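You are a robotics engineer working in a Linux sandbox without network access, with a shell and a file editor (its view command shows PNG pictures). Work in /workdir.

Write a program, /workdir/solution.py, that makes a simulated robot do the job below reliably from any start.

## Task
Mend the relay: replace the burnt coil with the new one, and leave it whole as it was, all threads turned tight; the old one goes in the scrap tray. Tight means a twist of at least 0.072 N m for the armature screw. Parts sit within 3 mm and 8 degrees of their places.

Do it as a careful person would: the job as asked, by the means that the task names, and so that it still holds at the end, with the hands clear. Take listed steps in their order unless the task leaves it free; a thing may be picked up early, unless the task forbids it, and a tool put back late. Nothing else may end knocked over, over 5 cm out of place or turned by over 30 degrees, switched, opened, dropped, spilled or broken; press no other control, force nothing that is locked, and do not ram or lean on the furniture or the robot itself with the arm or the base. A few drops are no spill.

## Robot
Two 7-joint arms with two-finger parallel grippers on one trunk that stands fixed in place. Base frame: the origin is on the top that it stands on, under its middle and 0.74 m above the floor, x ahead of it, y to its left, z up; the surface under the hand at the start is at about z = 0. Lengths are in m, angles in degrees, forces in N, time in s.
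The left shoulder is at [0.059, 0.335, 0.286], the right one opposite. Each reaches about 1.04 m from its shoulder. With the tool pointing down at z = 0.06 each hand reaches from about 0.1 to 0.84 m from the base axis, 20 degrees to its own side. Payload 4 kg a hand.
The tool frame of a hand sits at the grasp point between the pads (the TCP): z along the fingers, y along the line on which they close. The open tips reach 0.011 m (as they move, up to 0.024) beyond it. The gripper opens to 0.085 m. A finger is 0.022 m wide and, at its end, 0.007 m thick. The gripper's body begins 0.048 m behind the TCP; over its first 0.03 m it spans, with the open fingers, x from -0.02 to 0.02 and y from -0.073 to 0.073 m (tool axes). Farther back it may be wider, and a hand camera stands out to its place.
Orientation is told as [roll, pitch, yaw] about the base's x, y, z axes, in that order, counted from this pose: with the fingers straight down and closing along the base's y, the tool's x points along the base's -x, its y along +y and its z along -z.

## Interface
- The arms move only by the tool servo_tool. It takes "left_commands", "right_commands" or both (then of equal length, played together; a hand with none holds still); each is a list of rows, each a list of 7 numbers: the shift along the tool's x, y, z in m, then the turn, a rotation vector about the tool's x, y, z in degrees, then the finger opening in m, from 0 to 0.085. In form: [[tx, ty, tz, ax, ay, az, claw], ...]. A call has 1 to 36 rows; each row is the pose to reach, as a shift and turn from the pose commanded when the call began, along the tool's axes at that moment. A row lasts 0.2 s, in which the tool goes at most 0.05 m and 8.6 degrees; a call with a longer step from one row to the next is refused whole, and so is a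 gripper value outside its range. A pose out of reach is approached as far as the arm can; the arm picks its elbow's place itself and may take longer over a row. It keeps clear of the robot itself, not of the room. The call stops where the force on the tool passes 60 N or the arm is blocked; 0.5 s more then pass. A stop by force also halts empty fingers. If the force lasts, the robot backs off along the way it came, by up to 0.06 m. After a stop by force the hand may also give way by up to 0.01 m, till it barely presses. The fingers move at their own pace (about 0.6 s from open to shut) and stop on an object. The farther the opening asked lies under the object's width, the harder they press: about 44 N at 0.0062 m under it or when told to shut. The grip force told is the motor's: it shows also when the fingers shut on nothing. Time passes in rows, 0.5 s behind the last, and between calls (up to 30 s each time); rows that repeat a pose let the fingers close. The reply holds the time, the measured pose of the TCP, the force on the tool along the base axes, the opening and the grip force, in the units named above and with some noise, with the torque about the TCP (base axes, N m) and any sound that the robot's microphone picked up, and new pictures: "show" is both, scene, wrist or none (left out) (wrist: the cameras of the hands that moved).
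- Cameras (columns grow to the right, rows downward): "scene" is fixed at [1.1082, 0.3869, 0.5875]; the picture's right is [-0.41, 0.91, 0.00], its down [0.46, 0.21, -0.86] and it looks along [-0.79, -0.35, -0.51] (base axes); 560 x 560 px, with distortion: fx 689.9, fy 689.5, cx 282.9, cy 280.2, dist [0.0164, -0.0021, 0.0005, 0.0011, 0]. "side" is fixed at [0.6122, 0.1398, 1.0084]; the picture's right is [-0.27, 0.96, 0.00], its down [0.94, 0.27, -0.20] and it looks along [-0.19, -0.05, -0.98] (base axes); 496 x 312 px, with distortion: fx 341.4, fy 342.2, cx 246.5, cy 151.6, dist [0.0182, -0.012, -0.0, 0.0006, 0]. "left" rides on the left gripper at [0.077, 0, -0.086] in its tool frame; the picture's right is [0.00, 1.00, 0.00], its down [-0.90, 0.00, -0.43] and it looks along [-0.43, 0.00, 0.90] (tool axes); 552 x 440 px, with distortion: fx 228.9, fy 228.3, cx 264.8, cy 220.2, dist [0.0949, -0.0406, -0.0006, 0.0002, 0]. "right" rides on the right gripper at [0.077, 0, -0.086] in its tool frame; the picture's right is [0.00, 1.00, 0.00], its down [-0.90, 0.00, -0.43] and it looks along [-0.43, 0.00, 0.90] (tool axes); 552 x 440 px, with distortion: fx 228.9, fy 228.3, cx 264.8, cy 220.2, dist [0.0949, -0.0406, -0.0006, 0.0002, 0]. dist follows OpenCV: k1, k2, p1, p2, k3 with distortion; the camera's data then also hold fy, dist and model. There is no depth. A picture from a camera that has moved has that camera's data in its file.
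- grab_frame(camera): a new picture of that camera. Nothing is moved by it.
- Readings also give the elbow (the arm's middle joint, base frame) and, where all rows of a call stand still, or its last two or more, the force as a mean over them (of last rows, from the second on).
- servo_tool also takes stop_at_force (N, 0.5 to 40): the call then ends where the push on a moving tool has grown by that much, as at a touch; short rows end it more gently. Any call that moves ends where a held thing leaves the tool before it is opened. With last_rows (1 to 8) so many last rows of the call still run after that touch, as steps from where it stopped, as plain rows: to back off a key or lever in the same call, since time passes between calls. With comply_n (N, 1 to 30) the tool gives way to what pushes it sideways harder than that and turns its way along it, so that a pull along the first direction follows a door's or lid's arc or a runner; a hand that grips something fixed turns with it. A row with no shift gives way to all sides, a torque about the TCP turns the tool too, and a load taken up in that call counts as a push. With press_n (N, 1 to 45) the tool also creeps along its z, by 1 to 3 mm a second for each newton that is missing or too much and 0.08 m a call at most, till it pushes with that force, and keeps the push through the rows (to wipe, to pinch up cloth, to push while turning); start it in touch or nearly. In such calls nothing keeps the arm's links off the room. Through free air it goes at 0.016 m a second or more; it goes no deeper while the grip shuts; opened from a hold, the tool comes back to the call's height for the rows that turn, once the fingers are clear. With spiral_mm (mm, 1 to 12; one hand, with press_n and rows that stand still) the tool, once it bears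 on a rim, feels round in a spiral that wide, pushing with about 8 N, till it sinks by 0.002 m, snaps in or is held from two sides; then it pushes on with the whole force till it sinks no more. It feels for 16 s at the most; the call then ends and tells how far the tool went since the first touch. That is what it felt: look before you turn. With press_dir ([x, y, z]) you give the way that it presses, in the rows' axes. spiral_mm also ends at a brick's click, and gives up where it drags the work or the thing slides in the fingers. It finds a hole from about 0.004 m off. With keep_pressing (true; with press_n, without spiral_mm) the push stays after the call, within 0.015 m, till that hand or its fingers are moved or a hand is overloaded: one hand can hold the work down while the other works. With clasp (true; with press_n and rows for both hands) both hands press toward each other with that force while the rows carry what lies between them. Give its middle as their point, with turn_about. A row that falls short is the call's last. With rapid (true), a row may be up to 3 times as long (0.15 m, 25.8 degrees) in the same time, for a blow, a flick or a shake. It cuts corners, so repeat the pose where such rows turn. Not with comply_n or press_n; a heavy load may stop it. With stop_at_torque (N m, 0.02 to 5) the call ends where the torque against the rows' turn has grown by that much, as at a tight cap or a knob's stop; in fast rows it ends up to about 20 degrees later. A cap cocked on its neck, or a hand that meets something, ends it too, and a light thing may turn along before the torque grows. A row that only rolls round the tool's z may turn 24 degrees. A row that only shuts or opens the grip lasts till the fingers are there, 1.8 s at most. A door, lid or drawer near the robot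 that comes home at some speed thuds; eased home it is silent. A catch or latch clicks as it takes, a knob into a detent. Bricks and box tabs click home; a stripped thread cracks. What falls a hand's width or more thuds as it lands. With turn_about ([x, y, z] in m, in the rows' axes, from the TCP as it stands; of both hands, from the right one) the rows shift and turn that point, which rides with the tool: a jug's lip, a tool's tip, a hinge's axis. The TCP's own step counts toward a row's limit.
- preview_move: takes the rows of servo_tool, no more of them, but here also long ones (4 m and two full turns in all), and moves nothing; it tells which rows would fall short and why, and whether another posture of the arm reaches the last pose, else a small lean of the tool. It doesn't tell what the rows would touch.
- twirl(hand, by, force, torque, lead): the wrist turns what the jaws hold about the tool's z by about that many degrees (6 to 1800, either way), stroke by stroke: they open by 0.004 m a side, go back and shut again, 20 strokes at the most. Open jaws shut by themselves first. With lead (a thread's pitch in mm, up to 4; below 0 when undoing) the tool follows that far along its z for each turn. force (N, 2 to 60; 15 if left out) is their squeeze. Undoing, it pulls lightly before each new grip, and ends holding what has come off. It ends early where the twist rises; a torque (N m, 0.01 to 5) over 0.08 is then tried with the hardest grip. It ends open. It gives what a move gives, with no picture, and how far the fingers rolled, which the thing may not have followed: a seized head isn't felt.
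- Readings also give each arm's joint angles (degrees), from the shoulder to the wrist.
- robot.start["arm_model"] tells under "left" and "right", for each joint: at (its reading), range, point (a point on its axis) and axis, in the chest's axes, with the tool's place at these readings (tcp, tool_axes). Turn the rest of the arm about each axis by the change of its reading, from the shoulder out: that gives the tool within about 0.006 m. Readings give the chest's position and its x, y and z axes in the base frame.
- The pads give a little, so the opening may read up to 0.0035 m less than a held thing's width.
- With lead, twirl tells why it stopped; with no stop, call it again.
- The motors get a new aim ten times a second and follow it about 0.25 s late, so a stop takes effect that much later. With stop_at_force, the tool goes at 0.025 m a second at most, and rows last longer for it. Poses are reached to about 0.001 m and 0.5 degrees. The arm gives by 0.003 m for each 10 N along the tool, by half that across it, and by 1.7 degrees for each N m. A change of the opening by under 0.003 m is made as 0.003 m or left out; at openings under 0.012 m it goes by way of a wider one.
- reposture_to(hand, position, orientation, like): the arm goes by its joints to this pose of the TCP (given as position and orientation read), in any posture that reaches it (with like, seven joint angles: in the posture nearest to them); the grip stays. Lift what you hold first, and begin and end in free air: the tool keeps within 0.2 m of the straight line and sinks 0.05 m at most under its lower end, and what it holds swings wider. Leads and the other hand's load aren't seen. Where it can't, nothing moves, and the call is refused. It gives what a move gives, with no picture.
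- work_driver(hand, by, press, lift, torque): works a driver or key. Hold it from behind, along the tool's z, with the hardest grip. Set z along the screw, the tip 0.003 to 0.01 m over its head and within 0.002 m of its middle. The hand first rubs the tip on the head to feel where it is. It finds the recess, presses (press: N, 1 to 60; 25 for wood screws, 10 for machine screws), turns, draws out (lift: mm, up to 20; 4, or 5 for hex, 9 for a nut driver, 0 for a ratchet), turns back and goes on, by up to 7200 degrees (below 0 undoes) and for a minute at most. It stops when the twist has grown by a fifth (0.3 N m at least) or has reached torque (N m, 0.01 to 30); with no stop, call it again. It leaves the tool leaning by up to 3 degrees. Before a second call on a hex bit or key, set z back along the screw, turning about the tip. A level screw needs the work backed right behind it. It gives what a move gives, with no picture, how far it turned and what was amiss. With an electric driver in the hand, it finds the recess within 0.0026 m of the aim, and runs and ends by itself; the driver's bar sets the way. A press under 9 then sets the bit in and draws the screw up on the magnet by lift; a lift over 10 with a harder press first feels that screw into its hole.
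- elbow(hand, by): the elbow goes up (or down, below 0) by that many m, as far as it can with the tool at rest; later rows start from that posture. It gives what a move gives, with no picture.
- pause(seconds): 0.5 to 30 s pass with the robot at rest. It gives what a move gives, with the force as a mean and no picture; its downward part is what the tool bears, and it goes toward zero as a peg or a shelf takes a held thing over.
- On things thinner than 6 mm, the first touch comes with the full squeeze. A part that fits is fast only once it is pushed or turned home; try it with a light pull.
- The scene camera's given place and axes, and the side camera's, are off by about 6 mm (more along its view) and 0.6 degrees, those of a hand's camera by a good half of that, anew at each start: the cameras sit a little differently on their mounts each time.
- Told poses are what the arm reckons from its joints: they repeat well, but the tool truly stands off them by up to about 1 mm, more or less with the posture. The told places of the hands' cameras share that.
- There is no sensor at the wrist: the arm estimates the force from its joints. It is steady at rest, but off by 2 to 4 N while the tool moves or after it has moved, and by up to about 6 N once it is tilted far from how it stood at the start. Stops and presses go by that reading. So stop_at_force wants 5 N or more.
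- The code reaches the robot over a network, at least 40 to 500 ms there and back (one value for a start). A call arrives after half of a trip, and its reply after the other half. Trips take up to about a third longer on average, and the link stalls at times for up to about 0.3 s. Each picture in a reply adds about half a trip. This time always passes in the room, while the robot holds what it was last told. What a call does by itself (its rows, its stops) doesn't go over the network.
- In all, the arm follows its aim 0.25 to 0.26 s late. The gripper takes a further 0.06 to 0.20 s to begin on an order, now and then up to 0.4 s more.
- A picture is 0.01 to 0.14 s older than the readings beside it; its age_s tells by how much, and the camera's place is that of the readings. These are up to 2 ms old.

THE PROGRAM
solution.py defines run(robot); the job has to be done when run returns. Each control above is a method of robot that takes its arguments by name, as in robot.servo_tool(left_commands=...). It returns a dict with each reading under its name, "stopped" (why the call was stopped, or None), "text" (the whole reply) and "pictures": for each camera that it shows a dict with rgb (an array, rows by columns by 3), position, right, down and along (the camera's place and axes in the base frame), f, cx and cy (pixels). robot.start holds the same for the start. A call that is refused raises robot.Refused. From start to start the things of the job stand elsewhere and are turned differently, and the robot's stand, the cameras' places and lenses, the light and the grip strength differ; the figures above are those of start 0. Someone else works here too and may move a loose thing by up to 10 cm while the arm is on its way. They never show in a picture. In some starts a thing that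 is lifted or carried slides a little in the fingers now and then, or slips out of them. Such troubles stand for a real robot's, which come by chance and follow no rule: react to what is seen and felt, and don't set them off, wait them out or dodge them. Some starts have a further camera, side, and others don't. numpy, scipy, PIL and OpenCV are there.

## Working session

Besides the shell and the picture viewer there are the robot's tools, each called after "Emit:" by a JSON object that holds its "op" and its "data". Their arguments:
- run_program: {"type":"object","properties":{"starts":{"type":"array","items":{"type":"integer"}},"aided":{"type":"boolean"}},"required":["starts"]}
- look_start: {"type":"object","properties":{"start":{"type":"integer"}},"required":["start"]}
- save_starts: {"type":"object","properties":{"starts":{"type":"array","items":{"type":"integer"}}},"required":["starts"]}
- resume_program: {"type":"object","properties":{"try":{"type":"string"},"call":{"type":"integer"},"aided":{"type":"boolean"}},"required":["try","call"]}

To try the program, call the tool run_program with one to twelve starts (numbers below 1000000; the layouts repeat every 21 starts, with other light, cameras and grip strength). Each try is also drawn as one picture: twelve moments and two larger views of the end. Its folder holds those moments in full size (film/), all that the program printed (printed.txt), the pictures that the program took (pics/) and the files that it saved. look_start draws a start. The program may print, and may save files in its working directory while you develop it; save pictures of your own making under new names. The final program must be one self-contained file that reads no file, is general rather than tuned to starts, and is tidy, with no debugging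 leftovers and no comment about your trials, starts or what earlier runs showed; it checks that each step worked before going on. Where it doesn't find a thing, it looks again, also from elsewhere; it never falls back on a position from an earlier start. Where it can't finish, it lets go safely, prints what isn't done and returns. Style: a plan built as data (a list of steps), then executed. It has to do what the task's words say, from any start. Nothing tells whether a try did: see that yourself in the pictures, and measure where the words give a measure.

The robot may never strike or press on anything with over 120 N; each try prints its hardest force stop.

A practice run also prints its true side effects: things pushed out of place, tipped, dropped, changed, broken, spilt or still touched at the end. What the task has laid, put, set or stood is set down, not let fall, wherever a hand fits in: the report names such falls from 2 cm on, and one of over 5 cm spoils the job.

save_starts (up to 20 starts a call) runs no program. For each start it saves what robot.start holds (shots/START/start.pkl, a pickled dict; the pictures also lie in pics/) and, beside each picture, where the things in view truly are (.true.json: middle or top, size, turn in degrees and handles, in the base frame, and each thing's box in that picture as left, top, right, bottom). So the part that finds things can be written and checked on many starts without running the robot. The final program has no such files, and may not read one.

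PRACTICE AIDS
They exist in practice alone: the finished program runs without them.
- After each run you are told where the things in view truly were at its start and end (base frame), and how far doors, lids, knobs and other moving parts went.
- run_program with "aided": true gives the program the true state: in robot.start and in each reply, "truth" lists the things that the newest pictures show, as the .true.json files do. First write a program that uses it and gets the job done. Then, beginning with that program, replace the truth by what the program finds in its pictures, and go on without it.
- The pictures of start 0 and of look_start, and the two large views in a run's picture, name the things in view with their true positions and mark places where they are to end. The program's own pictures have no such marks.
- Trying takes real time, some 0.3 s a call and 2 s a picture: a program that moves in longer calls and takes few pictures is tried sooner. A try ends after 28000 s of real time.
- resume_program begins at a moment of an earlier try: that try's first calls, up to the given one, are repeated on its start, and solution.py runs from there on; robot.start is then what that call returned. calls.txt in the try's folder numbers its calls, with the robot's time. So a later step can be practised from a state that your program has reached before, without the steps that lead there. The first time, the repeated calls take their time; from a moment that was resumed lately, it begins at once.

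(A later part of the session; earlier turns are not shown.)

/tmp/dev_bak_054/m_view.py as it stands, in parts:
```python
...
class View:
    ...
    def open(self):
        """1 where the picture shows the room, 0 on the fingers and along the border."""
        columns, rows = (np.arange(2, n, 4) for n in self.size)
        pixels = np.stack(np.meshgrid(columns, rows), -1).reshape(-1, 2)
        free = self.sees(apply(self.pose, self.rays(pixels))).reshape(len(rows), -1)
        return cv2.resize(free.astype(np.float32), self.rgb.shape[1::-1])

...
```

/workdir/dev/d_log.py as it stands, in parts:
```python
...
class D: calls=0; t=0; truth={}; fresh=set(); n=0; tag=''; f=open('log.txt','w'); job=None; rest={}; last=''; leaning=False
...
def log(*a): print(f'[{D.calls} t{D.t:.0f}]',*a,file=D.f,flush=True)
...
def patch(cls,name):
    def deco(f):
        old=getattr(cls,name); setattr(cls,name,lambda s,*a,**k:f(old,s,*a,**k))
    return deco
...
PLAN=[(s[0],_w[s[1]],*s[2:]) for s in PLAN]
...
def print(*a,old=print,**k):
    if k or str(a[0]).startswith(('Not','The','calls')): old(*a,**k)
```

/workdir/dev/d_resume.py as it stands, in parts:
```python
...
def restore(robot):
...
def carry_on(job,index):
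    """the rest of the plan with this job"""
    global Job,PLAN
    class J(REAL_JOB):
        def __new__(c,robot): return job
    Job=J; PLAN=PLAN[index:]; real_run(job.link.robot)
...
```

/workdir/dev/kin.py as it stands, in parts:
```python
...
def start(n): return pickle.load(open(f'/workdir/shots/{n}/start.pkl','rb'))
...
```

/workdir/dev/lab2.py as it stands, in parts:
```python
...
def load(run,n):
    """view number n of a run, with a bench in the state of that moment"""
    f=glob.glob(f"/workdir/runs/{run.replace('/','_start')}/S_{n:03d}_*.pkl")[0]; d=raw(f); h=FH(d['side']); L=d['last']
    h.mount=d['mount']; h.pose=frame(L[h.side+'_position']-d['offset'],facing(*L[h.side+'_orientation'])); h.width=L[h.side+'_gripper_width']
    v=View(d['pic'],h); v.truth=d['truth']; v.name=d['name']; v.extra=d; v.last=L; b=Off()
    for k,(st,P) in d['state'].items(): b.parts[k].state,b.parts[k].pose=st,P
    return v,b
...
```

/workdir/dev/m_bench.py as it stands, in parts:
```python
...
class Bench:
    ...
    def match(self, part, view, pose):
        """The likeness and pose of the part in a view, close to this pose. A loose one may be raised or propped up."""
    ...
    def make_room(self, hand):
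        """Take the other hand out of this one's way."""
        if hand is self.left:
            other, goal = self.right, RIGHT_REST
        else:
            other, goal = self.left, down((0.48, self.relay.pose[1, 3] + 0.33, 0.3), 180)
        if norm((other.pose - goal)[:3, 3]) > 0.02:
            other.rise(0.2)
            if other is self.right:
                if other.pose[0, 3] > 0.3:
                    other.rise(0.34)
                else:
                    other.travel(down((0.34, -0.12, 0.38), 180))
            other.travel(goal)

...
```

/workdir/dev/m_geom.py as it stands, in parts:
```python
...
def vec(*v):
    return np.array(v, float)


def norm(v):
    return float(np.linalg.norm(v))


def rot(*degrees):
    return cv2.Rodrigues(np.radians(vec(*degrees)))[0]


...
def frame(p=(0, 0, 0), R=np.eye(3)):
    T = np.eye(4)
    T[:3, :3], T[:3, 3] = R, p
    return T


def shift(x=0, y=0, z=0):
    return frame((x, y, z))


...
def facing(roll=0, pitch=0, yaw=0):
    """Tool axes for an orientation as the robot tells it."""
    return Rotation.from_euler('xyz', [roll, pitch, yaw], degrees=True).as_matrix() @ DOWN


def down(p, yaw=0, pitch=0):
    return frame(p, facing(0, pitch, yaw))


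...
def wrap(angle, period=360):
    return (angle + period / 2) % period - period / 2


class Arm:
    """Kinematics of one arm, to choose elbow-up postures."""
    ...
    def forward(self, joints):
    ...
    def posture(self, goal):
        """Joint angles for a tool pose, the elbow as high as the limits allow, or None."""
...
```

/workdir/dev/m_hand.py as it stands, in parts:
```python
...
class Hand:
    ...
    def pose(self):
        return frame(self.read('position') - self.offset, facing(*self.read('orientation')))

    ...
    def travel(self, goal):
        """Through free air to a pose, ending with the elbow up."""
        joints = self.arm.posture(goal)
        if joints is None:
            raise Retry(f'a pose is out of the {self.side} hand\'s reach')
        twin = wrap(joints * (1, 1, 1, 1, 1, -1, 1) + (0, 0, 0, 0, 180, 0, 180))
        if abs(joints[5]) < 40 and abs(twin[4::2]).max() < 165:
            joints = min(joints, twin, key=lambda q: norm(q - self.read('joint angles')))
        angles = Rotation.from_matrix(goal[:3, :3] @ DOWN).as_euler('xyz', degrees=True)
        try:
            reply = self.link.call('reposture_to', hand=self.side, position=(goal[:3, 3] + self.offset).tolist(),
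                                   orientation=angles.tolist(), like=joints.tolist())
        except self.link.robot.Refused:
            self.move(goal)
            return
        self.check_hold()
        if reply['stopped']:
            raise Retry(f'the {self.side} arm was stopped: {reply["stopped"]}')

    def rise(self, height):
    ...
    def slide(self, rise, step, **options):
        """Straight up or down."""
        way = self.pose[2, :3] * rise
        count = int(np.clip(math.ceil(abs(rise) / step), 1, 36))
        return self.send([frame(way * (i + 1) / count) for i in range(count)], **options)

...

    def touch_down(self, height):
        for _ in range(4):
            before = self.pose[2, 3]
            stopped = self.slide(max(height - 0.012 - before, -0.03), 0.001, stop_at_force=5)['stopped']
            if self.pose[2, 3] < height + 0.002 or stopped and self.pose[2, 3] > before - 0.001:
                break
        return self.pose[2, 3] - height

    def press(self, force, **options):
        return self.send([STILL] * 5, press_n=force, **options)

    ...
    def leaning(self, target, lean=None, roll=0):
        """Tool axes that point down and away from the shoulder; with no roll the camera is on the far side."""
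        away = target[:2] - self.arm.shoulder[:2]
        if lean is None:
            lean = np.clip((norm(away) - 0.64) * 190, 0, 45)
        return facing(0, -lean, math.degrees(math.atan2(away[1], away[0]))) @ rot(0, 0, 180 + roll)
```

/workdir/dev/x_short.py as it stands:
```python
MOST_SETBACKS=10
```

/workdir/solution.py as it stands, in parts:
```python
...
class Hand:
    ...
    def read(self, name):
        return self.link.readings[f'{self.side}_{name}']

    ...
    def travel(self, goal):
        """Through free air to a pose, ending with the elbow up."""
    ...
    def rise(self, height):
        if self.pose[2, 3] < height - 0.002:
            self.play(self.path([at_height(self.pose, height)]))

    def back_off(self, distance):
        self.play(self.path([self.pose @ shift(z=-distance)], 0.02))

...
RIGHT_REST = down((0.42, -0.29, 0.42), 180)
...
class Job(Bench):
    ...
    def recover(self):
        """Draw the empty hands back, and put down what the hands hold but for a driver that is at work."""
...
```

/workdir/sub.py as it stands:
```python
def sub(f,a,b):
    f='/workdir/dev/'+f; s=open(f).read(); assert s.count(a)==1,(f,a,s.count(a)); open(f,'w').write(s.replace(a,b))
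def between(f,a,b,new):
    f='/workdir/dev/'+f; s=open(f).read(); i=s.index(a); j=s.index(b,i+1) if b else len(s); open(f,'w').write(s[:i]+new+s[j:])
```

```bash
cd /workdir && sed -n 75,148p dev/m_geom.py
```

```text
def facing(roll=0, pitch=0, yaw=0):
    """Tool axes for an orientation as the robot tells it."""
    return Rotation.from_euler('xyz', [roll, pitch, yaw], degrees=True).as_matrix() @ DOWN


def down(p, yaw=0, pitch=0):
    return frame(p, facing(0, pitch, yaw))


def flat(x, y, z=0, yaw=0):
    return frame((x, y, z), rot(0, 0, yaw))


def at_height(T, z):
    return frame((T[0, 3], T[1, 3], z), T[:3, :3])


def heading(T):
    return math.degrees(math.atan2(T[1, 0], T[0, 0]))


def twist_about_z(R):
    return math.degrees(math.atan2(R[1, 0] - R[0, 1], R[0, 0] + R[1, 1]))


def wrap(angle, period=360):
    return (angle + period / 2) % period - period / 2


class Arm:
    """Kinematics of one arm, to choose elbow-up postures."""

    def __init__(self, start, side):
        model, chest = start['arm_model'][side], vec(*start['chest position'])
        self.sense = 1 if side == 'left' else -1
        self.rest = vec(*model['at'])
        self.limit = np.array(model['range'], float)
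        self.points = np.array(model['point']) + chest
        self.axes = np.array([vec(*a) / norm(a) for a in model['axis']])
        axes = Rotation.from_matrix(np.array(model['tool_axes']).T).as_matrix()
        self.tool = frame(vec(*model['tcp']) + chest, axes)
        self.shoulder = self.points[1]

    def forward(self, joints):
        T, points, axes = np.eye(4), [], []
        for p, a, change in zip(self.points, self.axes, joints - self.rest):
            points.append(apply(T, p))
            axes.append(T[:3, :3] @ a)
            R = rot(*(a * change))
            T = T @ frame(p - R @ p, R)
        return T @ self.tool, np.array(points), np.array(axes)

    def posture(self, goal):
        """Joint angles for a tool pose, the elbow as high as the limits allow, or None."""
        wrist = goal[:3, 3] - 0.31 * goal[:3, 2] - self.shoulder
        q = vec(-self.sense * math.degrees(math.atan2(wrist[1], wrist[0])), 30, 0, 90, 0, 60, 0)
        q[6] = self.sense * twist_about_z(self.forward(q)[0][:3, :3].T @ goal[:3, :3])
        free = [0, 1, 3, 4, 5, 6]
        for swivel in (0, 15, -15, 30, -30):
            q[2] = swivel
            for _ in range(40):
                T, points, axes = self.forward(q)
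                error = np.r_[goal[:3, 3] - T[:3, 3], 0.3 * np.radians(rotvec(goal[:3, :3] @ T[:3, :3].T))]
                if norm(error) < 1e-4:
                    break
                J = np.vstack([np.cross(axes, T[:3, 3] - points).T, 0.3 * axes.T])[:, free]
                step = np.degrees(J.T @ np.linalg.solve(J @ J.T + 1e-4 * np.eye(6), error))
                q[free] += step * min(1, 17 / np.abs(step).max())
            else:
                return None
            q = wrap(q)
            if (q > self.limit[:, 0] + 4).all() and (q < self.limit[:, 1] - 4).all():
                return q
        return None
```

```bash
cd /workdir && cat dev/lab2.py | cut -c1-200; cat py mkx; grep -n "^\[499" runs/075_start120/log.txt | cut -c150-400; ls runs/075_start120 | grep -v '^S_'; python - <<'EOF'
import pickle,numpy as np
np.set_printoptions(precision=3,suppress=True)
import glob
for n in ('108','109'):
    s=pickle.load(open(glob.glob(f'runs/075_start120/S_{n}*')[0],'rb'))
    print({k:v for k,v in s['last'].items() if 'right' in k and ('pos' in k or 'joint' in k or 'elbow' in k or 'orient' in k)})
EOF
```

```text
import os; os.environ['MODS']='geom hand shape view parts find bench job'
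from lab import *
TN={'screw':'armature screw','cover':COV,'armature':ARM,'burnt coil':OLD,'new coil':NEW,'driver':DRV,'tray':'scrap tray'}
class Off(Job):
    def __init__(s):
        s.parts=make_parts(); s.relay,s.cover,s.armature,s.screw,s.burnt,s.coil,s.driver,s.tray=s.parts.values(); s.overviews=[]
def load(run,n):
    """view number n of a run, with a bench in the state of that moment"""
    f=glob.glob(f"/workdir/runs/{run.replace('/','_start')}/S_{n:03d}_*.pkl")[0]; d=raw(f); h=FH(d['side']); L=d['last']
    h.mount=d['mount']; h.pose=frame(L[h.side+'_position']-d['offset'],facing(*L[h.side+'_orientation'])); h.width=L[h.side+'_gripper_width']
    v=View(d['pic'],h); v.truth=d['truth']; v.name=d['name']; v.extra=d; v.last=L; b=Off()
    for k,(st,P) in d['state'].items(): b.parts[k].state,b.parts[k].pose=st,P
    return v,b
def err(part,pose,v):
    t=v.truth.get(TN.get(part.name))
    if t is None or pose is None: return ''
    lying=pose@inv(part.rests[0])
    return f"err {((apply(pose,part.middle)-t['centre'])*1e3).round(1)} yaw {wrap(heading(lying)-t['yaw'],min(part.period,180)):.1f} tilt {math.degrees(math.acos(np.clip(lying[2,2],-1,1))):.0f}/{t['ti
#!/bin/bash
PYTHONPATH=/workdir/dev:$PYTHONPATH exec python "$@"
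#!/usr/bin/env python
# mkx RUN/START CALL|vVIEW script.py : solution.py that resumes with the state of that moment; script defines go(job)
import sys,pickle,base64,glob,os,subprocess,zlib
r,at,script=sys.argv[1:4]; d='/workdir/runs/'+r.replace('/','_start'); src=os.environ.get('FROM',r); sd='/workdir/runs/'+src.replace('/','_start')
model=pickle.load(open(sd+'/model.pkl' if os.path.exists(sd+'/model.pkl') else f"/workdir/shots/{r.split('/')[1]}/start.pkl",'rb')); model={k:model[k] for k in('arm_model','chest position')}
if at[0]=='v':
    hands={}
    for f in sorted(glob.glob(d+'/S_*.pkl'))[:int(at[1:])]:
        v=pickle.load(open(f,'rb')); hands[v['side']]=dict(mount=v['mount'],offset=v['offset'],part=v['part'],held=v['held'])
    st=dict(parts=v['state'],hands=hands,job={})
else:
    f=open(d+'/states.pkl','rb')
    while True:
        n,st=pickle.load(f)
        if n>=int(at): break
ov=[pickle.load(open(f,'rb')) for f in sorted(glob.glob(sd+'/S_*_survey.pkl'))[:3]]
blob=base64.b64encode(zlib.compress(pickle.dumps((model,st,[(o['pic'],o['last']) for o in ov])))).decode()
subprocess.run(['./mk','d_log.py'])
open('/workdir/solution.py','a').write(f"\nBLOB='{blob}'\n"+open('/workdir/dev/d_resume.py').read()+open('/workdir/dev/'+script).read())

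se is now the measured one ['return_driver:2043', 'find:1218', 'make_room:1319', 'travel:283']


calls.txt
film
film.png
log.txt
model.pkl
pics
printed.txt
solution.py
states.pkl
{'right_position': [0.4105, 0.0929, 0.1501], 'right_orientation': [0.0, -30.2, 22.0], 'right_joint angles': [63.2, 29.7, 4.0, 108.4, -136.1, -23.7, -76.1], 'right_elbow': [0.1589, -0.1461, 0.6509], "right joints allow a turn about the tool's z of": [130.0, -270.0]}
{'right_position': [0.4201, -0.2894, 0.4201], 'right_orientation': [0.1, -0.1, -180.0], 'right_joint angles': [5.8, 6.8, -0.5, 78.5, 0.1, 94.8, -6.3], 'right_elbow': [0.1101, -0.3298, 0.7039]}
```

View /workdir/runs/075_start120/film/10_1260s.png

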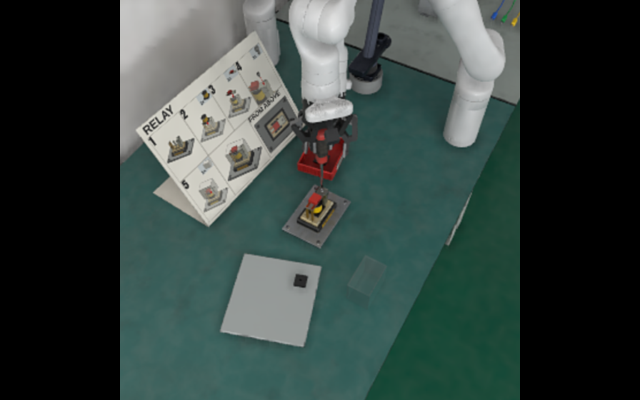

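```bash
cd /workdir && cat dev/d_resume.py | cut -c1-220; cat > /tmp/e2.py <<'EOF'
from sub import *
sub('m_hand.py','''    def touch_down(self, height):
        for _ in range(4):
            before = self.pose[2, 3]
            stopped = self.slide(max(height - 0.012 - before, -0.03), 0.001, stop_at_force=5)['stopped']
            if self.pose[2, 3] < height + 0.002 or stopped and self.pose[2, 3] > before - 0.001:
                break
        return self.pose[2, 3] - height
''','''    def touch_down(self, height):
        """Sink till something is felt, which is expected at this height; gives how far above that the hand ends."""
        high = self.pose[2, 3] - height
        for _ in range(4 + int(max(high, 0) / 0.03)):
            stopped = self.slide(-min(high + 0.012, 0.03), 0.001, stop_at_force=5)['stopped']
            before, high = high, self.pose[2, 3] - height
            if high < -0.009 or stopped and not 0.002 < high < before - 0.001:
                break
        return high
''')
sub('m_hand.py','lean = np.clip((norm(away) - 0.64) * 190, 0, 45)','lean = np.interp(norm(away), (0.64, 0.877, 0.93, 0.98), (0, 45, 45, 66))')
EOF
./py /tmp/e2.py; grep -n "touch_down\|leaning(" dev/m_*.py; grep -n "def hand_points" -A14 dev/m_*.py; grep -h " lower " runs/075_*/log.txt runs/054_*/log.txt | awk '{ if ($4=="new"||$4=="burnt") print $4,$6; else print $4,$5}' | sort -k1,1 -k2,2g | awk '{a[$1]=a[$1]" "$2} END{for(k in a) print k,a[k]}'
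```

```text
import base64,zlib
def restore(robot):
    model,st,ov=pickle.loads(zlib.decompress(base64.b64decode(BLOB)))
    pic=dict(position=[0,0,0],right=[1,0,0],down=[0,1,0],along=[0,0,1])
    class R:
        start=dict(robot.start,**model,pictures=dict(left=pic,right=pic)); Refused=robot.Refused
        def __getattr__(s,k): return getattr(robot,k)
    j=REAL_JOB(R()); vars(j).update(st['job'])
    for k,(a,b) in st['parts'].items(): j.parts[k].state,j.parts[k].pose=a,b
    for k,h in st['hands'].items(): vars(getattr(j,k)).update(h,part=h['part'] and j.parts[h['part']])
    now=j.link.readings
    for p,last in ov:
        j.link.readings=last; j.overviews.append(View(dict(p,rgb=cv2.imdecode(p['rgb'],1)),j.left))
    j.link.readings=now
    return j
REAL_JOB,real_run=Job,run
def carry_on(job,index):
    """the rest of the plan with this job"""
    global Job,PLAN
    class J(REAL_JOB):
        def __new__(c,robot): return job
    Job=J; PLAN=PLAN[index:]; real_run(job.link.robot)
def run(robot):
    job=restore(robot); go(job); print('calls',D.calls,'time',D.t)
dev/m_bench.py:145:        poses = [self.left.aimed(target, distance, self.left.leaning(target, roll=roll)) for roll in rolls]
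dev/m_bench.py:188:        high = left.touch_down(touch[2, 3])
dev/m_bench.py:221:            goal = hand.aimed(target, distance, hand.leaning(target, lean, roll))
dev/m_bench.py:298:            return [frame(point, rot(0, 0, swing) @ hand.leaning(point)) @ shift(z=-0.006)
dev/m_hand.py:181:        return self.touch_down(goal[2, 3])
dev/m_hand.py:183:    def touch_down(self, height):
dev/m_hand.py:235:    def leaning(self, target, lean=None, roll=0):
dev/m_job.py:181:            left.go(left.aimed(screw.centre, 0.16, left.leaning(screw.centre)))
dev/m_job.py:287:        return left.touch_down(goal[2, 3]) < 0.003
dev/m_shape.py:112:def hand_points(width):
dev/m_shape.py-113-    """Points all over the gripper, its camera and the wrist."""
dev/m_shape.py-114-    boxes = fingers(width)[1:] + [Box((-35, 35), (-42, 42), (-130, -75)), Box((58, 96), (-22, 22), (-108, -70))]
dev/m_shape.py-115-    corners = [corner for box in boxes for corner in itertools.product(*zip(box.low, box.high))]
dev/m_shape.py-116-    return np.vstack([corners, Round(48, (-300, -130)).skin(0.03), *(box.skin(0.015) for box in boxes)])
dev/m_shape.py-117-
dev/m_shape.py-118-
dev/m_shape.py-119-def grid(span, step, axes=np.eye(3)[:2]):
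dev/m_shape.py-120-    ticks = np.arange(-round(span / step), round(span / step) + 1) * step
dev/m_shape.py-121-    return np.stack(np.meshgrid(*[ticks] * len(axes)), -1).reshape(-1, len(axes)) @ axes
dev/m_shape.py-122-
dev/m_shape.py-123-
dev/m_shape.py-124-class Part:
dev/m_shape.py-125-    """A thing's shape, and what is known of its pose in the base frame.
dev/m_shape.py-126-
driver  -2.9 -2.3 -1.9 -1.4 -1.4 -1.3 -1.3 -1.2 -1.1 -1.1 -1.0 -1.0 -0.9 -0.9 -0.9 -0.8 -0.6 -0.6 -0.6 -0.5 -0.5 -0.4 -0.3 -0.2 -0.1 -0.1 0.0 0.1 0.1 0.4 0.4 0.4 0.4 0.5 0.5 0.7 0.7 0.8 0.9 0.9 1.0 1.1 1.2 1.2 1.4 1.5 1.7 1.7 1.8 2.3
new  -2.8 -1.8 -1.8 -1.3 -0.7 -0.7 -0.6 -0.6 -0.5 -0.2 -0.1 -0.1 -0.1 -0.1 -0.0 -0.0 0.0 0.0 0.1 0.1 0.2 0.2 0.2 0.2 0.2 0.3 0.3 0.3 0.4 0.4 0.4 0.5 0.5 0.5 0.6 0.7 0.9 1.0 1.1 1.3 1.4 1.5 2.9 2.9 7.2 11.8 36.8 37.1 37.2 37.7 37.9 38.2
None  -12.4 -1.0 -1.0 -0.9 -0.9 -0.8 -0.7 -0.6 -0.6 -0.6 -0.5 -0.5 -0.4 -0.2 -0.2 -0.1 -0.1 -0.0 0.1 0.2 0.3 0.4 0.6 0.7 0.8 0.8 0.9 0.9 1.0 1.0 1.0 1.0 1.0 1.0 1.1 1.1 1.1 1.1 1.2 1.3 1.3 1.3 1.3 1.4 1.7
armature  -0.3 -0.3 -0.2 -0.2 -0.2 -0.2 -0.1 -0.1 -0.1 -0.0 -0.0 -0.0 -0.0 0.0 0.0 0.0 0.0 0.1 0.1 0.1 0.1 0.1 0.1 0.1 0.2 0.2 0.2 0.2 0.2 0.2 0.2 0.3 0.3 0.3 0.3 0.3 0.4 0.4 0.4 0.4 0.4 0.4 0.5 0.5 0.5 0.5 0.9 1.0 1.4 1.7 3.9 5.9
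screw  -0.4
cover  -0.6 -0.4 -0.3 -0.2 -0.2 -0.1 0.3 0.3 0.3 0.5 0.7 0.7 0.9 0.9 0.9 0.9 0.9 0.9 0.9 1.0 1.0 1.0 1.0 1.0 1.0 1.1 1.1 1.1 1.1 1.1 1.1 1.1 1.1 1.2 1.4 1.4 5.8 6.1 6.4 6.5 6.6 6.8 6.9 7.0 7.3 7.3 12.1 12.7 12.7
burnt  -0.6 -0.6 -0.4 -0.2 -0.1 -0.0 -0.0 0.2 0.2 0.2 0.3 0.3 0.3 0.3 0.4 0.4 0.5 0.6 0.6 0.7 0.7 0.7 0.8
```

```bash
cd /workdir && cat > mkm <<'EOF'
#!/usr/bin/env python
# mkm script.py RUN/START:CALL:func ... : one solution.py for several resumes, chosen by the robot's time
import sys,pickle,base64,glob,os,subprocess,zlib
table={}
for spec in sys.argv[2:]:
    r,at,func=spec.split(':'); d='/workdir/runs/'+r.replace('/','_start')
    model=pickle.load(open(d+'/model.pkl','rb')); f=open(d+'/states.pkl','rb')
    while True:
        n,st=pickle.load(f)
        if n>=int(at): break
    ov=[pickle.load(open(f,'rb')) for f in sorted(glob.glob(d+'/S_*_survey.pkl'))[:3]]
    t=[float(l.split()[1]) for l in open(d+'/calls.txt') if l.split()[0]==at][0]
    table[t]=(base64.b64encode(zlib.compress(pickle.dumps((model,st,[(o['pic'],o['last']) for o in ov])))).decode(),func)
subprocess.run(['./mk','d_log.py','x_short.py'])
open('/workdir/solution.py','a').write(f"\nTABLE={table!r}\n"+open('/workdir/dev/d_resume.py').read()+open('/workdir/dev/'+sys.argv[1]).read()+'''
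def run(robot):
    global BLOB
    BLOB,func=TABLE[min(TABLE,key=lambda t:abs(t-robot.start['time_s']))]
    job=restore(robot); globals()[func](job); print('calls',D.calls,'time',D.t)
''')
EOF
chmod +x mkm; cat > dev/x_m1.py <<'EOF'

def upto(job,a,b):
    global PLAN
    job.recover(); PLAN=PLAN[:b]; carry_on(job,a)
def far(job): upto(job,5,6)
def cover(job): upto(job,12,14)
def blocked(job):
    r=job.right
    def tell(tag): log('TRY',tag,r.read('position'),r.read('orientation'),r.read('joint angles'),r.read('elbow'),'left',job.left.read('position'),job.left.read('elbow'))
    def pic(n):
        p=job.link.robot.grab_frame(camera='scene')['pictures']['scene']['rgb']; cv2.imwrite(n,p[...,::-1])
    tell('start'); r.back_off(.12); tell('back'); r.rise(.34); tell('risen'); pic('a.png')
    try: r.travel(RIGHT_REST)
    except Retry as e: log('TRY',e)
    tell('end'); pic('b.png')
EOF
./mkm x_m1.py 075/121:210:far 075/120:496:blocked 075/119:583:cover 075/111:674:cover
```

```text
2350 solution.py
smoke ok
```

Emit:
{"op": "resume_program", "data": {"try": "075_start121", "call": 210, "aided": true}}

```text
start 121: the program ran to its end; ended at 648 s after 32 calls; force stops 0; side effects: none; picture: runs/076_start121/film.png
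truly, at the start (base frame, m): coil middle [0.926, 0.057, 0.021], turned -133.0 degrees; relay armature middle [0.502, 0.07, 0.084], turned 180.0 degrees; armature screw middle [0.475, 0.07, 0.077], turned 180.0 degrees; relay cover middle [0.5, 0.07, 0.06], turned 180.0 degrees; burnt coil middle [0.506, 0.07, 0.053], turned 180.0 degrees; scrap tray top [0.256, -0.057, 0.004], turned 175.0 degrees; leaflet middle [0.538, -0.247, 0.133], turned 176.0 degrees; scrap tray middle [0.256, -0.057, 0.015], turned 175.0 degrees
truly, at the end (base frame, m): coil middle [0.48, 0.26, 0.021], turned -42.0 degrees; relay armature middle [0.502, 0.07, 0.084], turned 180.0 degrees; armature screw middle [0.475, 0.07, 0.082], turned -20.0 degrees; relay cover middle [0.62, 0.269, 0.036], turned 180.0 degrees; burnt coil middle [0.506, 0.07, 0.053], turned 180.0 degrees; scrap tray top [0.256, -0.057, 0.004], turned 175.0 degrees; cross screwdriver middle [0.166, 0.163, 0.015], turned -9.0 degrees; leaflet middle [0.538, -0.247, 0.133], turned 176.0 degrees; scrap tray middle [0.256, -0.057, 0.015], turned 175.0 degrees; kitting board middle [0.78, 0.03, 0.008], turned 180.0 degrees
The relay is mended.
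calls 32 time 647.6
calls 32 time 647.6
```

Emit:
{"op": "resume_program", "data": {"try": "075_start120", "call": 496, "aided": true}}

```text
start 120: the program ran to its end; ended at 1325 s after 5 calls; force stops 0; side effects: none; picture: runs/077_start120/film.png
truly, at the start (base frame, m): coil middle [0.794, 0.16, 0.029], turned -53.0 degrees; relay armature middle [0.502, 0.12, 0.084], turned 180.0 degrees; armature screw middle [0.475, 0.12, 0.077], turned 180.0 degrees; relay cover middle [0.5, 0.12, 0.06], turned 180.0 degrees; burnt coil middle [0.506, 0.12, 0.053], turned 180.0 degrees; scrap tray top [0.325, 0.039, 0.004], turned -172.0 degrees; leaflet middle [0.447, -0.178, 0.133], turned 176.0 degrees; scrap tray middle [0.325, 0.039, 0.015], turned -172.0 degrees; cross screwdriver middle [0.294, 0.24, 0.015], turned -35.0 degrees
truly, at the end (base frame, m): coil middle [0.506, 0.12, 0.053], turned 0.0 degrees; relay armature middle [0.502, 0.12, 0.083], turned 180.0 degrees; armature screw middle [0.475, 0.12, 0.077], turned 22.0 degrees; relay cover middle [0.621, 0.319, 0.036], turned 180.0 degrees; burnt coil middle [0.34, 0.041, 0.025], turned -172.0 degrees; scrap tray top [0.325, 0.039, 0.004], turned -172.0 degrees; cross screwdriver middle [0.387, 0.274, 0.008], turned -37.0 degrees; scrap tray middle [0.325, 0.039, 0.015], turned -172.0 degrees; leaflet middle [0.447, -0.178, 0.133], turned 176.0 degrees; kitting board middle [0.746, 0.146, 0.008], turned -161.0 degrees
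calls 3 time 1324.3
```

```bash
cd /workdir; ls -d runs/07[6-9]*; cut -c1-200 runs/076_*/log.txt | head -70; grep -h "TRY\|STOP" runs/077_*/log.txt | cut -c1-260
```

```text
runs/076_start121
runs/077_start120
[0 t0] AT coil [0.985, 0.023, 0.021] yaw -131.0 tilt 0
[0 t0] AT relay armature [0.502, 0.07, 0.084] yaw 180.0 tilt 0
[0 t0] AT relay cover [0.62, 0.269, 0.036] yaw 180.0 tilt 0
[0 t0] AT burnt coil [0.506, 0.07, 0.053] yaw 180.0 tilt 0
[0 t0] AT kitting board [0.78, 0.03, 0.008] yaw 180.0 tilt 0
[0 t0] AT leaflet [0.538, -0.247, 0.133] yaw 176.0 tilt 0
[0 t0] == recover
[1 t571] == ready_coil
[5 t578]  match new coil loose 004_pick 0.75 d [-0.01 -0.17  0.  ] err [0.42 1.21 0.16] yaw 0.7 tilt 0/0
[6 t584]  match new coil loose 005_pick 0.79 d [-0.18  0.08  0.  ] err [0.24 1.28 0.16] yaw -0.4 tilt 0/0
[12 t594]  match new coil loose 006_pick 0.74 d [ 0.1   0.15 -0.24] err [ 0.34  1.43 -0.08] yaw -1.1 tilt 0/0
[13 t599]  close left True 0.0346 [-0.5, -0.2, -0.9] [0.1, 65.2, 161.5] q [18. 84. -1. 37.  2. -6. -1.]
[14 t600] INHAND coil left [-10.9    0.67  10.75] belief [-10.81   0.    11.13] yaw -130.0 tilt 0 z 0.033
[15 t602]  spot new coil [480.   260.44   0.25] 135
[16 t610] AT scrap tray [0.256, -0.057, 0.015] yaw 175.0 tilt 0
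[16 t610] AT cross screwdriver [0.166, 0.163, 0.015] yaw -9.0 tilt 0
[20 t620]  lower new coil -0.3 [477.9 255.9] q [ 90. 105.  86. 102. -44.  59. -75.] err [-0.01  0.11 -0.16] yaw -2.0 tilt 0/0
[21 t622] AT coil [0.48, 0.26, 0.021] yaw -42.0 tilt 0
[23 t625]  match new coil parked 009_release 0.65 d [ 0.11 -0.92  0.  ] err [0.11 0.19 0.19] yaw -1.6 tilt 0/0
[27 t636]  match new coil parked 010_ready_coil 0.64 d [0.88 1.76 0.  ] err [0.98 1.95 0.19] yaw 0.3 tilt 0/0
[27 t636]  tabs 010_ready_coil 0.376 true side 90
[31 t646]  match new coil parked 011_ready_coil 0.75 d [-1.4  -0.87  0.  ] err [-0.42  1.09  0.19] yaw 0.0 tilt 0/0
[31 t646]  tabs 011_ready_coil 0.124 true side 0
[32 t648] END {'coil': ([0.48, 0.26, 0.021], -42.0, 0), 'relay armature': ([0.502, 0.07, 0.084], 180.0, 0), 'armature screw': ([0.475, 0.07, 0.082], -20.0, 0), 'relay cover': ([0.62, 0.269, 0.036], 18
[0 t0] TRY start [0.4106, 0.0929, 0.15] [0.0, -30.2, 22.0] [63.2, 29.7, 4.0, 108.4, -136.1, -23.7, -76.1] [0.1589, -0.1458, 0.651] left [0.4219, 0.2736, 0.224] [0.1209, 0.3188, 0.702]
[1 t1312] TRY back [0.3542, 0.0697, 0.2538] [0.0, -30.2, 22.0] [62.6, 15.2, -4.4, 107.9, -144.6, -40.0, -68.8] [0.1151, -0.2349, 0.6918] left [0.4219, 0.2735, 0.224] [0.12, 0.3189, 0.7021]
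[2 t1313] TRY risen [0.3545, 0.0696, 0.3405] [0.0, -30.2, 22.0] [59.7, 10.2, -7.7, 97.0, -152.2, -53.9, -57.8] [0.1021, -0.269, 0.7] left [0.4219, 0.2735, 0.224] [0.12, 0.3189, 0.7021]
[3 t1324] TRY end [0.4198, -0.2897, 0.4203] [-0.1, 0.1, 180.0] [9.9, 6.4, 4.4, 78.8, -0.6, 94.6, -5.6] [0.108, -0.3271, 0.7039] left [0.4219, 0.2735, 0.224] [0.12, 0.3189, 0.7021]
```

```bash
cd /workdir && python - <<'EOF'
import glob,re,collections
for d in sorted(glob.glob('runs/075_*')+glob.glob('runs/054_*')):
    L=[l.split() for l in open(d+'/calls.txt') if l[0].isdigit()]
    steps={}
    for l in open(d+'/log.txt'):
        m=re.match(r'\[(\d+) t\d+\] == (\w+)',l)
        if m: steps[int(m[1])]=m[2]
    out=[]
    for a,b in zip(L,L[1:]):
        dt=float(b[1])-float(a[1])
        if b[3]=='reposture_to' and dt>6.5:
            k=max(k for k in steps if k<int(b[0])); out.append(f'{steps[k]}+{int(b[0])-k}:{dt:.0f}')
    print(d[5:],*out)
EOF
grep -h "lower new coil" runs/05[0-4]_*/log.txt runs/075_*/log.txt | sed 's/.*q \[/[/; s/err.*//' | awk '{gsub(/[\[\]]/,""); if ($3>20||$3<-20) print}'
```

```text
054_start100 survey+2:8 survey+7:10 survey+9:14 survey+15:12 measure_relay+2:9 measure_relay+10:8 undo_screw+1:10 ready_coil+25:8 ready_coil+29:7 set_aside+2:12 scrap_coil+2:10 fit_armature+2:10 tighten_screw+2:8 return_driver+2:7 fit_cover+2:10
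054_start102 survey+6:10 survey+8:15 set_aside+1:24 measure_relay+2:8 measure_relay+10:8 undo_screw+1:9 set_aside+2:9 scrap_coil+2:10 fit_armature+2:11 tighten_screw+2:8
054_start103 survey+2:8 survey+7:10 survey+9:15 set_aside+1:21 measure_relay+2:9 measure_relay+10:8 undo_screw+1:8 ready_coil+6:10 set_aside+2:12 scrap_coil+2:10 fit_armature+2:11 tighten_screw+2:8 return_driver+2:7
054_start105 survey+2:8 survey+7:10 survey+9:14 set_aside+1:28 measure_relay+2:8 measure_relay+10:8 undo_screw+1:9 set_aside+2:9 scrap_coil+2:10 fit_armature+2:11 tighten_screw+2:8 tighten_screw+2:9 tighten_screw+5:19 tighten_screw+36:8 return_driver+2:7
054_start106 survey+2:8 survey+7:10 survey+9:16 set_aside+1:27 measure_relay+2:8 measure_relay+10:8 undo_screw+1:10 set_aside+2:8 scrap_coil+2:10 fit_armature+2:10 tighten_screw+2:8 return_driver+2:7
054_start109 survey+2:8 survey+7:10 survey+9:15 set_aside+1:24 measure_relay+2:9 measure_relay+10:8 undo_screw+1:11 return_driver+5:8 ready_coil+23:7 set_aside+2:8 scrap_coil+2:10 fit_armature+2:11 tighten_screw+2:8 return_driver+2:7
054_start87 survey+6:10 survey+8:15 set_aside+1:22 measure_relay+2:9 measure_relay+10:8 undo_screw+1:10 set_aside+2:9 scrap_coil+2:10 fit_armature+2:11 tighten_screw+2:8 return_driver+2:7
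054_start95 survey+6:10 survey+8:16 set_aside+1:20 measure_relay+2:8 measure_relay+10:8 undo_screw+1:10 set_aside+2:9 scrap_coil+2:11 fit_armature+2:11 tighten_screw+2:8 return_driver+2:7
054_start96 survey+2:8 survey+7:10 survey+9:14 set_aside+1:23 measure_relay+2:9 measure_relay+10:8 undo_screw+1:8 set_aside+2:8 scrap_coil+2:10 fit_coil+2:7 fit_armature+2:10 tighten_screw+2:8 return_driver+2:8
054_start97 survey+2:8 survey+7:10 survey+9:15 set_aside+1:27 measure_relay+2:8 measure_relay+10:8 undo_screw+1:7 set_aside+2:9 set_aside+1:8 set_aside+3:21 scrap_coil+2:10 fit_armature+2:11 tighten_screw+2:8 tighten_screw+68:7 tighten_screw+93:8 tighten_screw+19:10 tighten_screw+73:8 return_driver+2:7 fit_cover+3:13
054_start98 survey+6:10 survey+8:14 set_aside+1:28 measure_relay+2:8 measure_relay+10:8 undo_screw+1:8 set_aside+2:9 scrap_coil+2:10 fit_armature+2:10 tighten_screw+2:8 return_driver+2:7
054_start99 survey+2:8 survey+3:16 survey+7:10 survey+9:16 set_aside+1:23 measure_relay+2:8 measure_relay+10:8 undo_screw+1:11 set_aside+2:9 scrap_coil+2:10 fit_armature+2:10 tighten_screw+2:8 return_driver+2:7
075_start110 survey+2:8 survey+7:10 survey+9:17 set_aside+1:33 measure_relay+2:8 measure_relay+10:8 undo_screw+1:10 undo_screw+10:7 set_aside+2:9 scrap_coil+2:10 fit_armature+2:11 tighten_screw+2:8 return_driver+2:7
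075_start111 survey+2:8 survey+3:16 survey+7:10 survey+9:17 set_aside+1:33 measure_relay+2:9 measure_relay+10:8 undo_screw+1:8 ready_coil+3:8 set_aside+2:11 set_aside+4:15 set_aside+6:8 scrap_coil+2:10 fit_armature+2:11 tighten_screw+2:8 return_driver+2:8
075_start113 survey+2:8 survey+7:10 survey+9:16 set_aside+1:29 measure_relay+2:9 measure_relay+10:8 undo_screw+1:10 return_driver+2:9 return_driver+10:10 set_aside+2:8 set_aside+4:14 set_aside+6:8 scrap_coil+2:11 fit_coil+52:9 fit_coil+61:8 fit_armature+2:11 tighten_screw+2:8 return_driver+2:7
075_start115 survey+2:8 survey+7:10 survey+9:17 set_aside+1:34 measure_relay+2:8 measure_relay+10:8 undo_screw+1:7 set_aside+2:12 scrap_coil+2:11 fit_armature+2:10 tighten_screw+2:8 return_driver+2:7
075_start118 survey+6:10 survey+8:17 set_aside+1:34 measure_relay+2:9 measure_relay+10:8 undo_screw+1:7 set_aside+2:10 scrap_coil+2:11 fit_coil+2:7 fit_armature+2:11 tighten_screw+2:8 return_driver+2:7
075_start119 survey+6:10 survey+8:16 set_aside+1:34 measure_relay+2:9 measure_relay+10:8 undo_screw+1:8 set_aside+2:8 scrap_coil+2:10 fit_armature+2:11 tighten_screw+2:8 return_driver+2:7
075_start120 survey+2:8 survey+7:10 survey+9:18 set_aside+1:28 measure_relay+2:8 measure_relay+10:8 undo_screw+1:11 set_aside+2:9 scrap_coil+2:10 fit_armature+2:10 tighten_screw+2:8
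075_start121 survey+2:8 survey+7:10 survey+9:16 set_aside+1:24 measure_relay+2:8 measure_relay+10:8 undo_screw+1:10
075_start123 survey+2:8 survey+7:10 survey+9:16 set_aside+1:25 measure_relay+2:9 measure_relay+10:8 undo_screw+1:10 set_aside+2:10 scrap_coil+2:10 fit_armature+2:11 tighten_screw+2:8 return_driver+2:7
075_start124 survey+2:8 survey+7:10 survey+9:17 set_aside+1:27 measure_relay+2:8 measure_relay+10:8 undo_screw+1:8 undo_screw+10:8 return_driver+2:10 return_driver+10:9 set_aside+2:8 set_aside+4:22 set_aside+6:8 scrap_coil+2:10 fit_armature+2:10 tighten_screw+2:8 return_driver+2:7
075_start125 survey+6:10 survey+8:16 set_aside+1:34 measure_relay+2:9 measure_relay+10:8 undo_screw+1:11 set_aside+2:11 scrap_coil+2:10 fit_armature+2:11 tighten_screw+2:8 return_driver+2:7
075_start126 survey+6:10 survey+8:16 set_aside+1:34 measure_relay+2:9 measure_relay+10:8 undo_screw+1:9 set_aside+2:8 scrap_coil+2:10 fit_armature+2:11 tighten_screw+2:8 return_driver+2:7
 75.  61.  56. 120. -16.  18. -78. 
-48.  57. -51. 116.  21.  22.  71. 
 68.  66.  58. 109. -14.  38. -92. 
 60.  44.  39. 134. -11.  -5. -51. 
 77.  70.  63. 109. -21.  38. -85. 
-44.  51. -44. 126.  22.   4.  53. 
-23.  39. -28. 131.  -0.  -3.  48. 
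-64.  64. -54. 126.  39.   4.  51. 
-61.  62. -55. 120.  29.  16.  63. 
-15.  38. -21. 121.   4.  12.  45. 
  90.   79.   56.  120.    6.   15. -110. 
  92.   79.   60.  122.   -5.   14. -100. 
-46.  53. -46. 125.  25.   5.  54. 
-45.  55. -49. 116.  20.  22.  71. 
```

```bash
cd /workdir && cat > /tmp/k1.py <<'EOF'
from lab2 import *
import pickle
m=pickle.load(open('/workdir/runs/075_start120/model.pkl','rb')); a=Arm(m,'right')
np.set_printoptions(precision=2,suppress=True)
print(a.limit.T)
def dev(q0,q1):
    P=np.array([a.forward(q0+(q1-q0)*u)[0][:3,3] for u in np.linspace(0,1,21)]); d=P[-1]-P[0]; t=np.clip((P-P[0])@d/(d@d),0,1)
    return np.linalg.norm(P-P[0]-np.outer(t,d),axis=1).max().round(3),P[:,2].min().round(3),P[:,1].min().round(2),P[:,1].max().round(2)
A=down((.42,-.29,.42),22,-30); q=a.posture(A); tw=wrap(q*(1,1,1,1,1,-1,1)+(0,0,0,0,180,0,180)); print(q,tw)
R=a.posture(RIGHT_REST); print(R,dev(tw,R))
for p,yaw,pitch in (((.6,-.25,.45),35,-60),((.6,-.25,.45),-15,-60),((.58,-.2,.45),40,-60),((.58,-.2,.45),40,-65)):
    W=a.posture(down(p,yaw,pitch)); print(W,dev(tw,W),dev(W,R))
M=frame((0.35, .12 + 0.15, 0.15), rot(0, 0, 8) @ rot(45, 0, 0) @ facing(0, 0, 90))@shift(z=-.12); print(a.posture(M),dev(vec(62.6, 15.2, -4.4, 107.9, -144.6, -40.0, -68.8),a.posture(M)))
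q0=vec(59.7, 10.2, -7.7, 97.0, -152.2, -53.9, -57.8); print(dev(q0,R))
EOF
./py /tmp/k1.py
```

```text
[[-175. -126. -175.    2. -175. -117. -175.]
 [ 175.  126.  175.  145.  175.  117.  175.]]
[  -5.06  -13.32    0.    104.69  -14.9    62.24 -149.07] [ -5.06 -13.32   0.   104.69 165.1  -62.24  30.93]
[ 6.13  6.69  0.   78.62 -0.   94.69 -6.13] (np.float64(0.389), np.float64(0.42), np.float64(-0.48), np.float64(-0.23))
[-13.13   4.22   0.   104.52 -65.95  44.92 -93.08] (np.float64(0.228), np.float64(0.418), np.float64(-0.44), np.float64(-0.21)) (np.float64(0.078), np.float64(0.403), np.float64(-0.29), np.float64(-0.19))
[ 27.78   2.84   0.   105.91  65.4   40.29  96.15] (np.float64(0.15), np.float64(0.42), np.float64(-0.29), np.float64(-0.16)) (np.float64(0.083), np.float64(0.404), np.float64(-0.35), np.float64(-0.25))
[ -7.83   2.71   0.   106.16 -66.05  44.61 -93.07] (np.float64(0.245), np.float64(0.418), np.float64(-0.41), np.float64(-0.2)) (np.float64(0.071), np.float64(0.403), np.float64(-0.29), np.float64(-0.17))
[ -9.53   2.85   0.   110.69 -77.53  44.92 -80.99] (np.float64(0.235), np.float64(0.399), np.float64(-0.41), np.float64(-0.2)) (np.float64(0.089), np.float64(0.401), np.float64(-0.29), np.float64(-0.15))
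[ 41.86  29.08   0.   100.44 -63.36  41.07 -77.15] (np.float64(0.112), np.float64(0.235), np.float64(0.07), np.float64(0.23))
(np.float64(0.34), np.float64(0.34), np.float64(-0.29), np.float64(0.15))
```

```bash
cd /workdir && cat >> /tmp/k1.py <<'EOF'
print()
for q0 in (q0,vec(62, 25, -7.7, 85.0, -145.2, -45, -57.8)):
  w=q0[4:]; Q=[q0,np.r_[20,-8,0,100,w],np.r_[20,0,0,105,w*(.5,0,.5)+(0,15,0)],R]
  for x,y in zip(Q,Q[1:]): print(a.forward(x)[0][:3,3],a.forward((x+y)/2)[0][:3,3],dev(x,y))
EOF
./py /tmp/k1.py | tail -7
cat > /tmp/e3.py <<'EOF'
from sub import *
sub('m_hand.py','''            joints = min(joints, twin, key=lambda q: norm(q - self.read('joint angles')))
        angles =''','''            joints = min(joints, twin, key=lambda q: norm(q - self.read('joint angles')))
        self.take_posture(goal, joints)

    def unbend(self):
        """If the wrist is bent backward, draw the arm in to its own side and there bring it through straight."""
        roll, bend, spin = self.read('joint angles')[4:]
        if bend < 0:
            for joints in (vec(20, -8, 0, 100, roll, bend, spin), vec(20, 0, 0, 105, roll / 2, 15, spin / 2)):
                self.take_posture(self.arm.forward(joints)[0], joints)

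    def take_posture(self, goal, joints):
        angles =''')
sub('m_bench.py','''                if other.pose[0, 3] > 0.3:
                    other.rise(0.34)
''','''                if other.pose[0, 3] > 0.3 or other.read('joint angles')[5] < 0:
                    other.rise(0.34)
                    other.unbend()
''')
EOF
./py /tmp/e3.py; cat >> dev/x_m1.py <<'EOF'
def blocked(job):
    r=job.right
    @patch(Hand,'take_posture')
    def _(old,s,*a): old(s,*a); log('TRY',r.read('position'),r.read('joint angles'))
    job.recover(); job.make_room(job.left)
EOF
./mkm x_m1.py 075/121:210:far 075/120:496:blocked 075/119:583:cover 075/111:674:cover
```

```text
[0.35 0.07 0.34] [ 0.47 -0.1   0.41] (np.float64(0.046), np.float64(0.34), np.float64(-0.29), np.float64(0.07))
[ 0.5  -0.29  0.46] [ 0.62 -0.22  0.57] (np.float64(0.121), np.float64(0.464), np.float64(-0.29), np.float64(-0.06))
[ 0.59 -0.06  0.53] [ 0.51 -0.06  0.46] (np.float64(0.072), np.float64(0.414), np.float64(-0.29), np.float64(-0.03))
[0.4  0.2  0.31] [ 0.54 -0.03  0.42] (np.float64(0.07), np.float64(0.312), np.float64(-0.29), np.float64(0.2))
[ 0.54 -0.29  0.5 ] [ 0.62 -0.2   0.59] (np.float64(0.101), np.float64(0.504), np.float64(-0.29), np.float64(-0.06))
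[ 0.58 -0.06  0.53] [ 0.51 -0.07  0.46] (np.float64(0.069), np.float64(0.414), np.float64(-0.29), np.float64(-0.03))
2361 solution.py
smoke ok
```

Emit:
{"op": "resume_program", "data": {"try": "075_start120", "call": 496, "aided": true}}

```text
start 120: the program ran to its end; ended at 1329 s after 5 calls; force stops 0; side effects: relay driver is still touched; picture: runs/078_start120/film.png
truly, at the start (base frame, m): coil middle [0.794, 0.16, 0.029], turned -53.0 degrees; relay armature middle [0.502, 0.12, 0.084], turned 180.0 degrees; armature screw middle [0.475, 0.12, 0.077], turned 180.0 degrees; relay cover middle [0.5, 0.12, 0.06], turned 180.0 degrees; burnt coil middle [0.506, 0.12, 0.053], turned 180.0 degrees; scrap tray top [0.325, 0.039, 0.004], turned -172.0 degrees; leaflet middle [0.447, -0.178, 0.133], turned 176.0 degrees; scrap tray middle [0.325, 0.039, 0.015], turned -172.0 degrees; cross screwdriver middle [0.294, 0.24, 0.015], turned -35.0 degrees
truly, at the end (base frame, m): coil middle [0.506, 0.12, 0.053], turned 0.0 degrees; relay armature middle [0.502, 0.12, 0.083], turned 180.0 degrees; armature screw middle [0.475, 0.12, 0.077], turned 22.0 degrees; relay cover middle [0.621, 0.319, 0.036], turned 180.0 degrees; burnt coil middle [0.34, 0.041, 0.025], turned -172.0 degrees; scrap tray top [0.325, 0.039, 0.004], turned -172.0 degrees; cross screwdriver middle [0.351, 0.265, 0.179], turned -81.0 degrees; scrap tray middle [0.325, 0.039, 0.015], turned -172.0 degrees; leaflet middle [0.447, -0.178, 0.133], turned 176.0 degrees
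calls 5 time 1329.0
```

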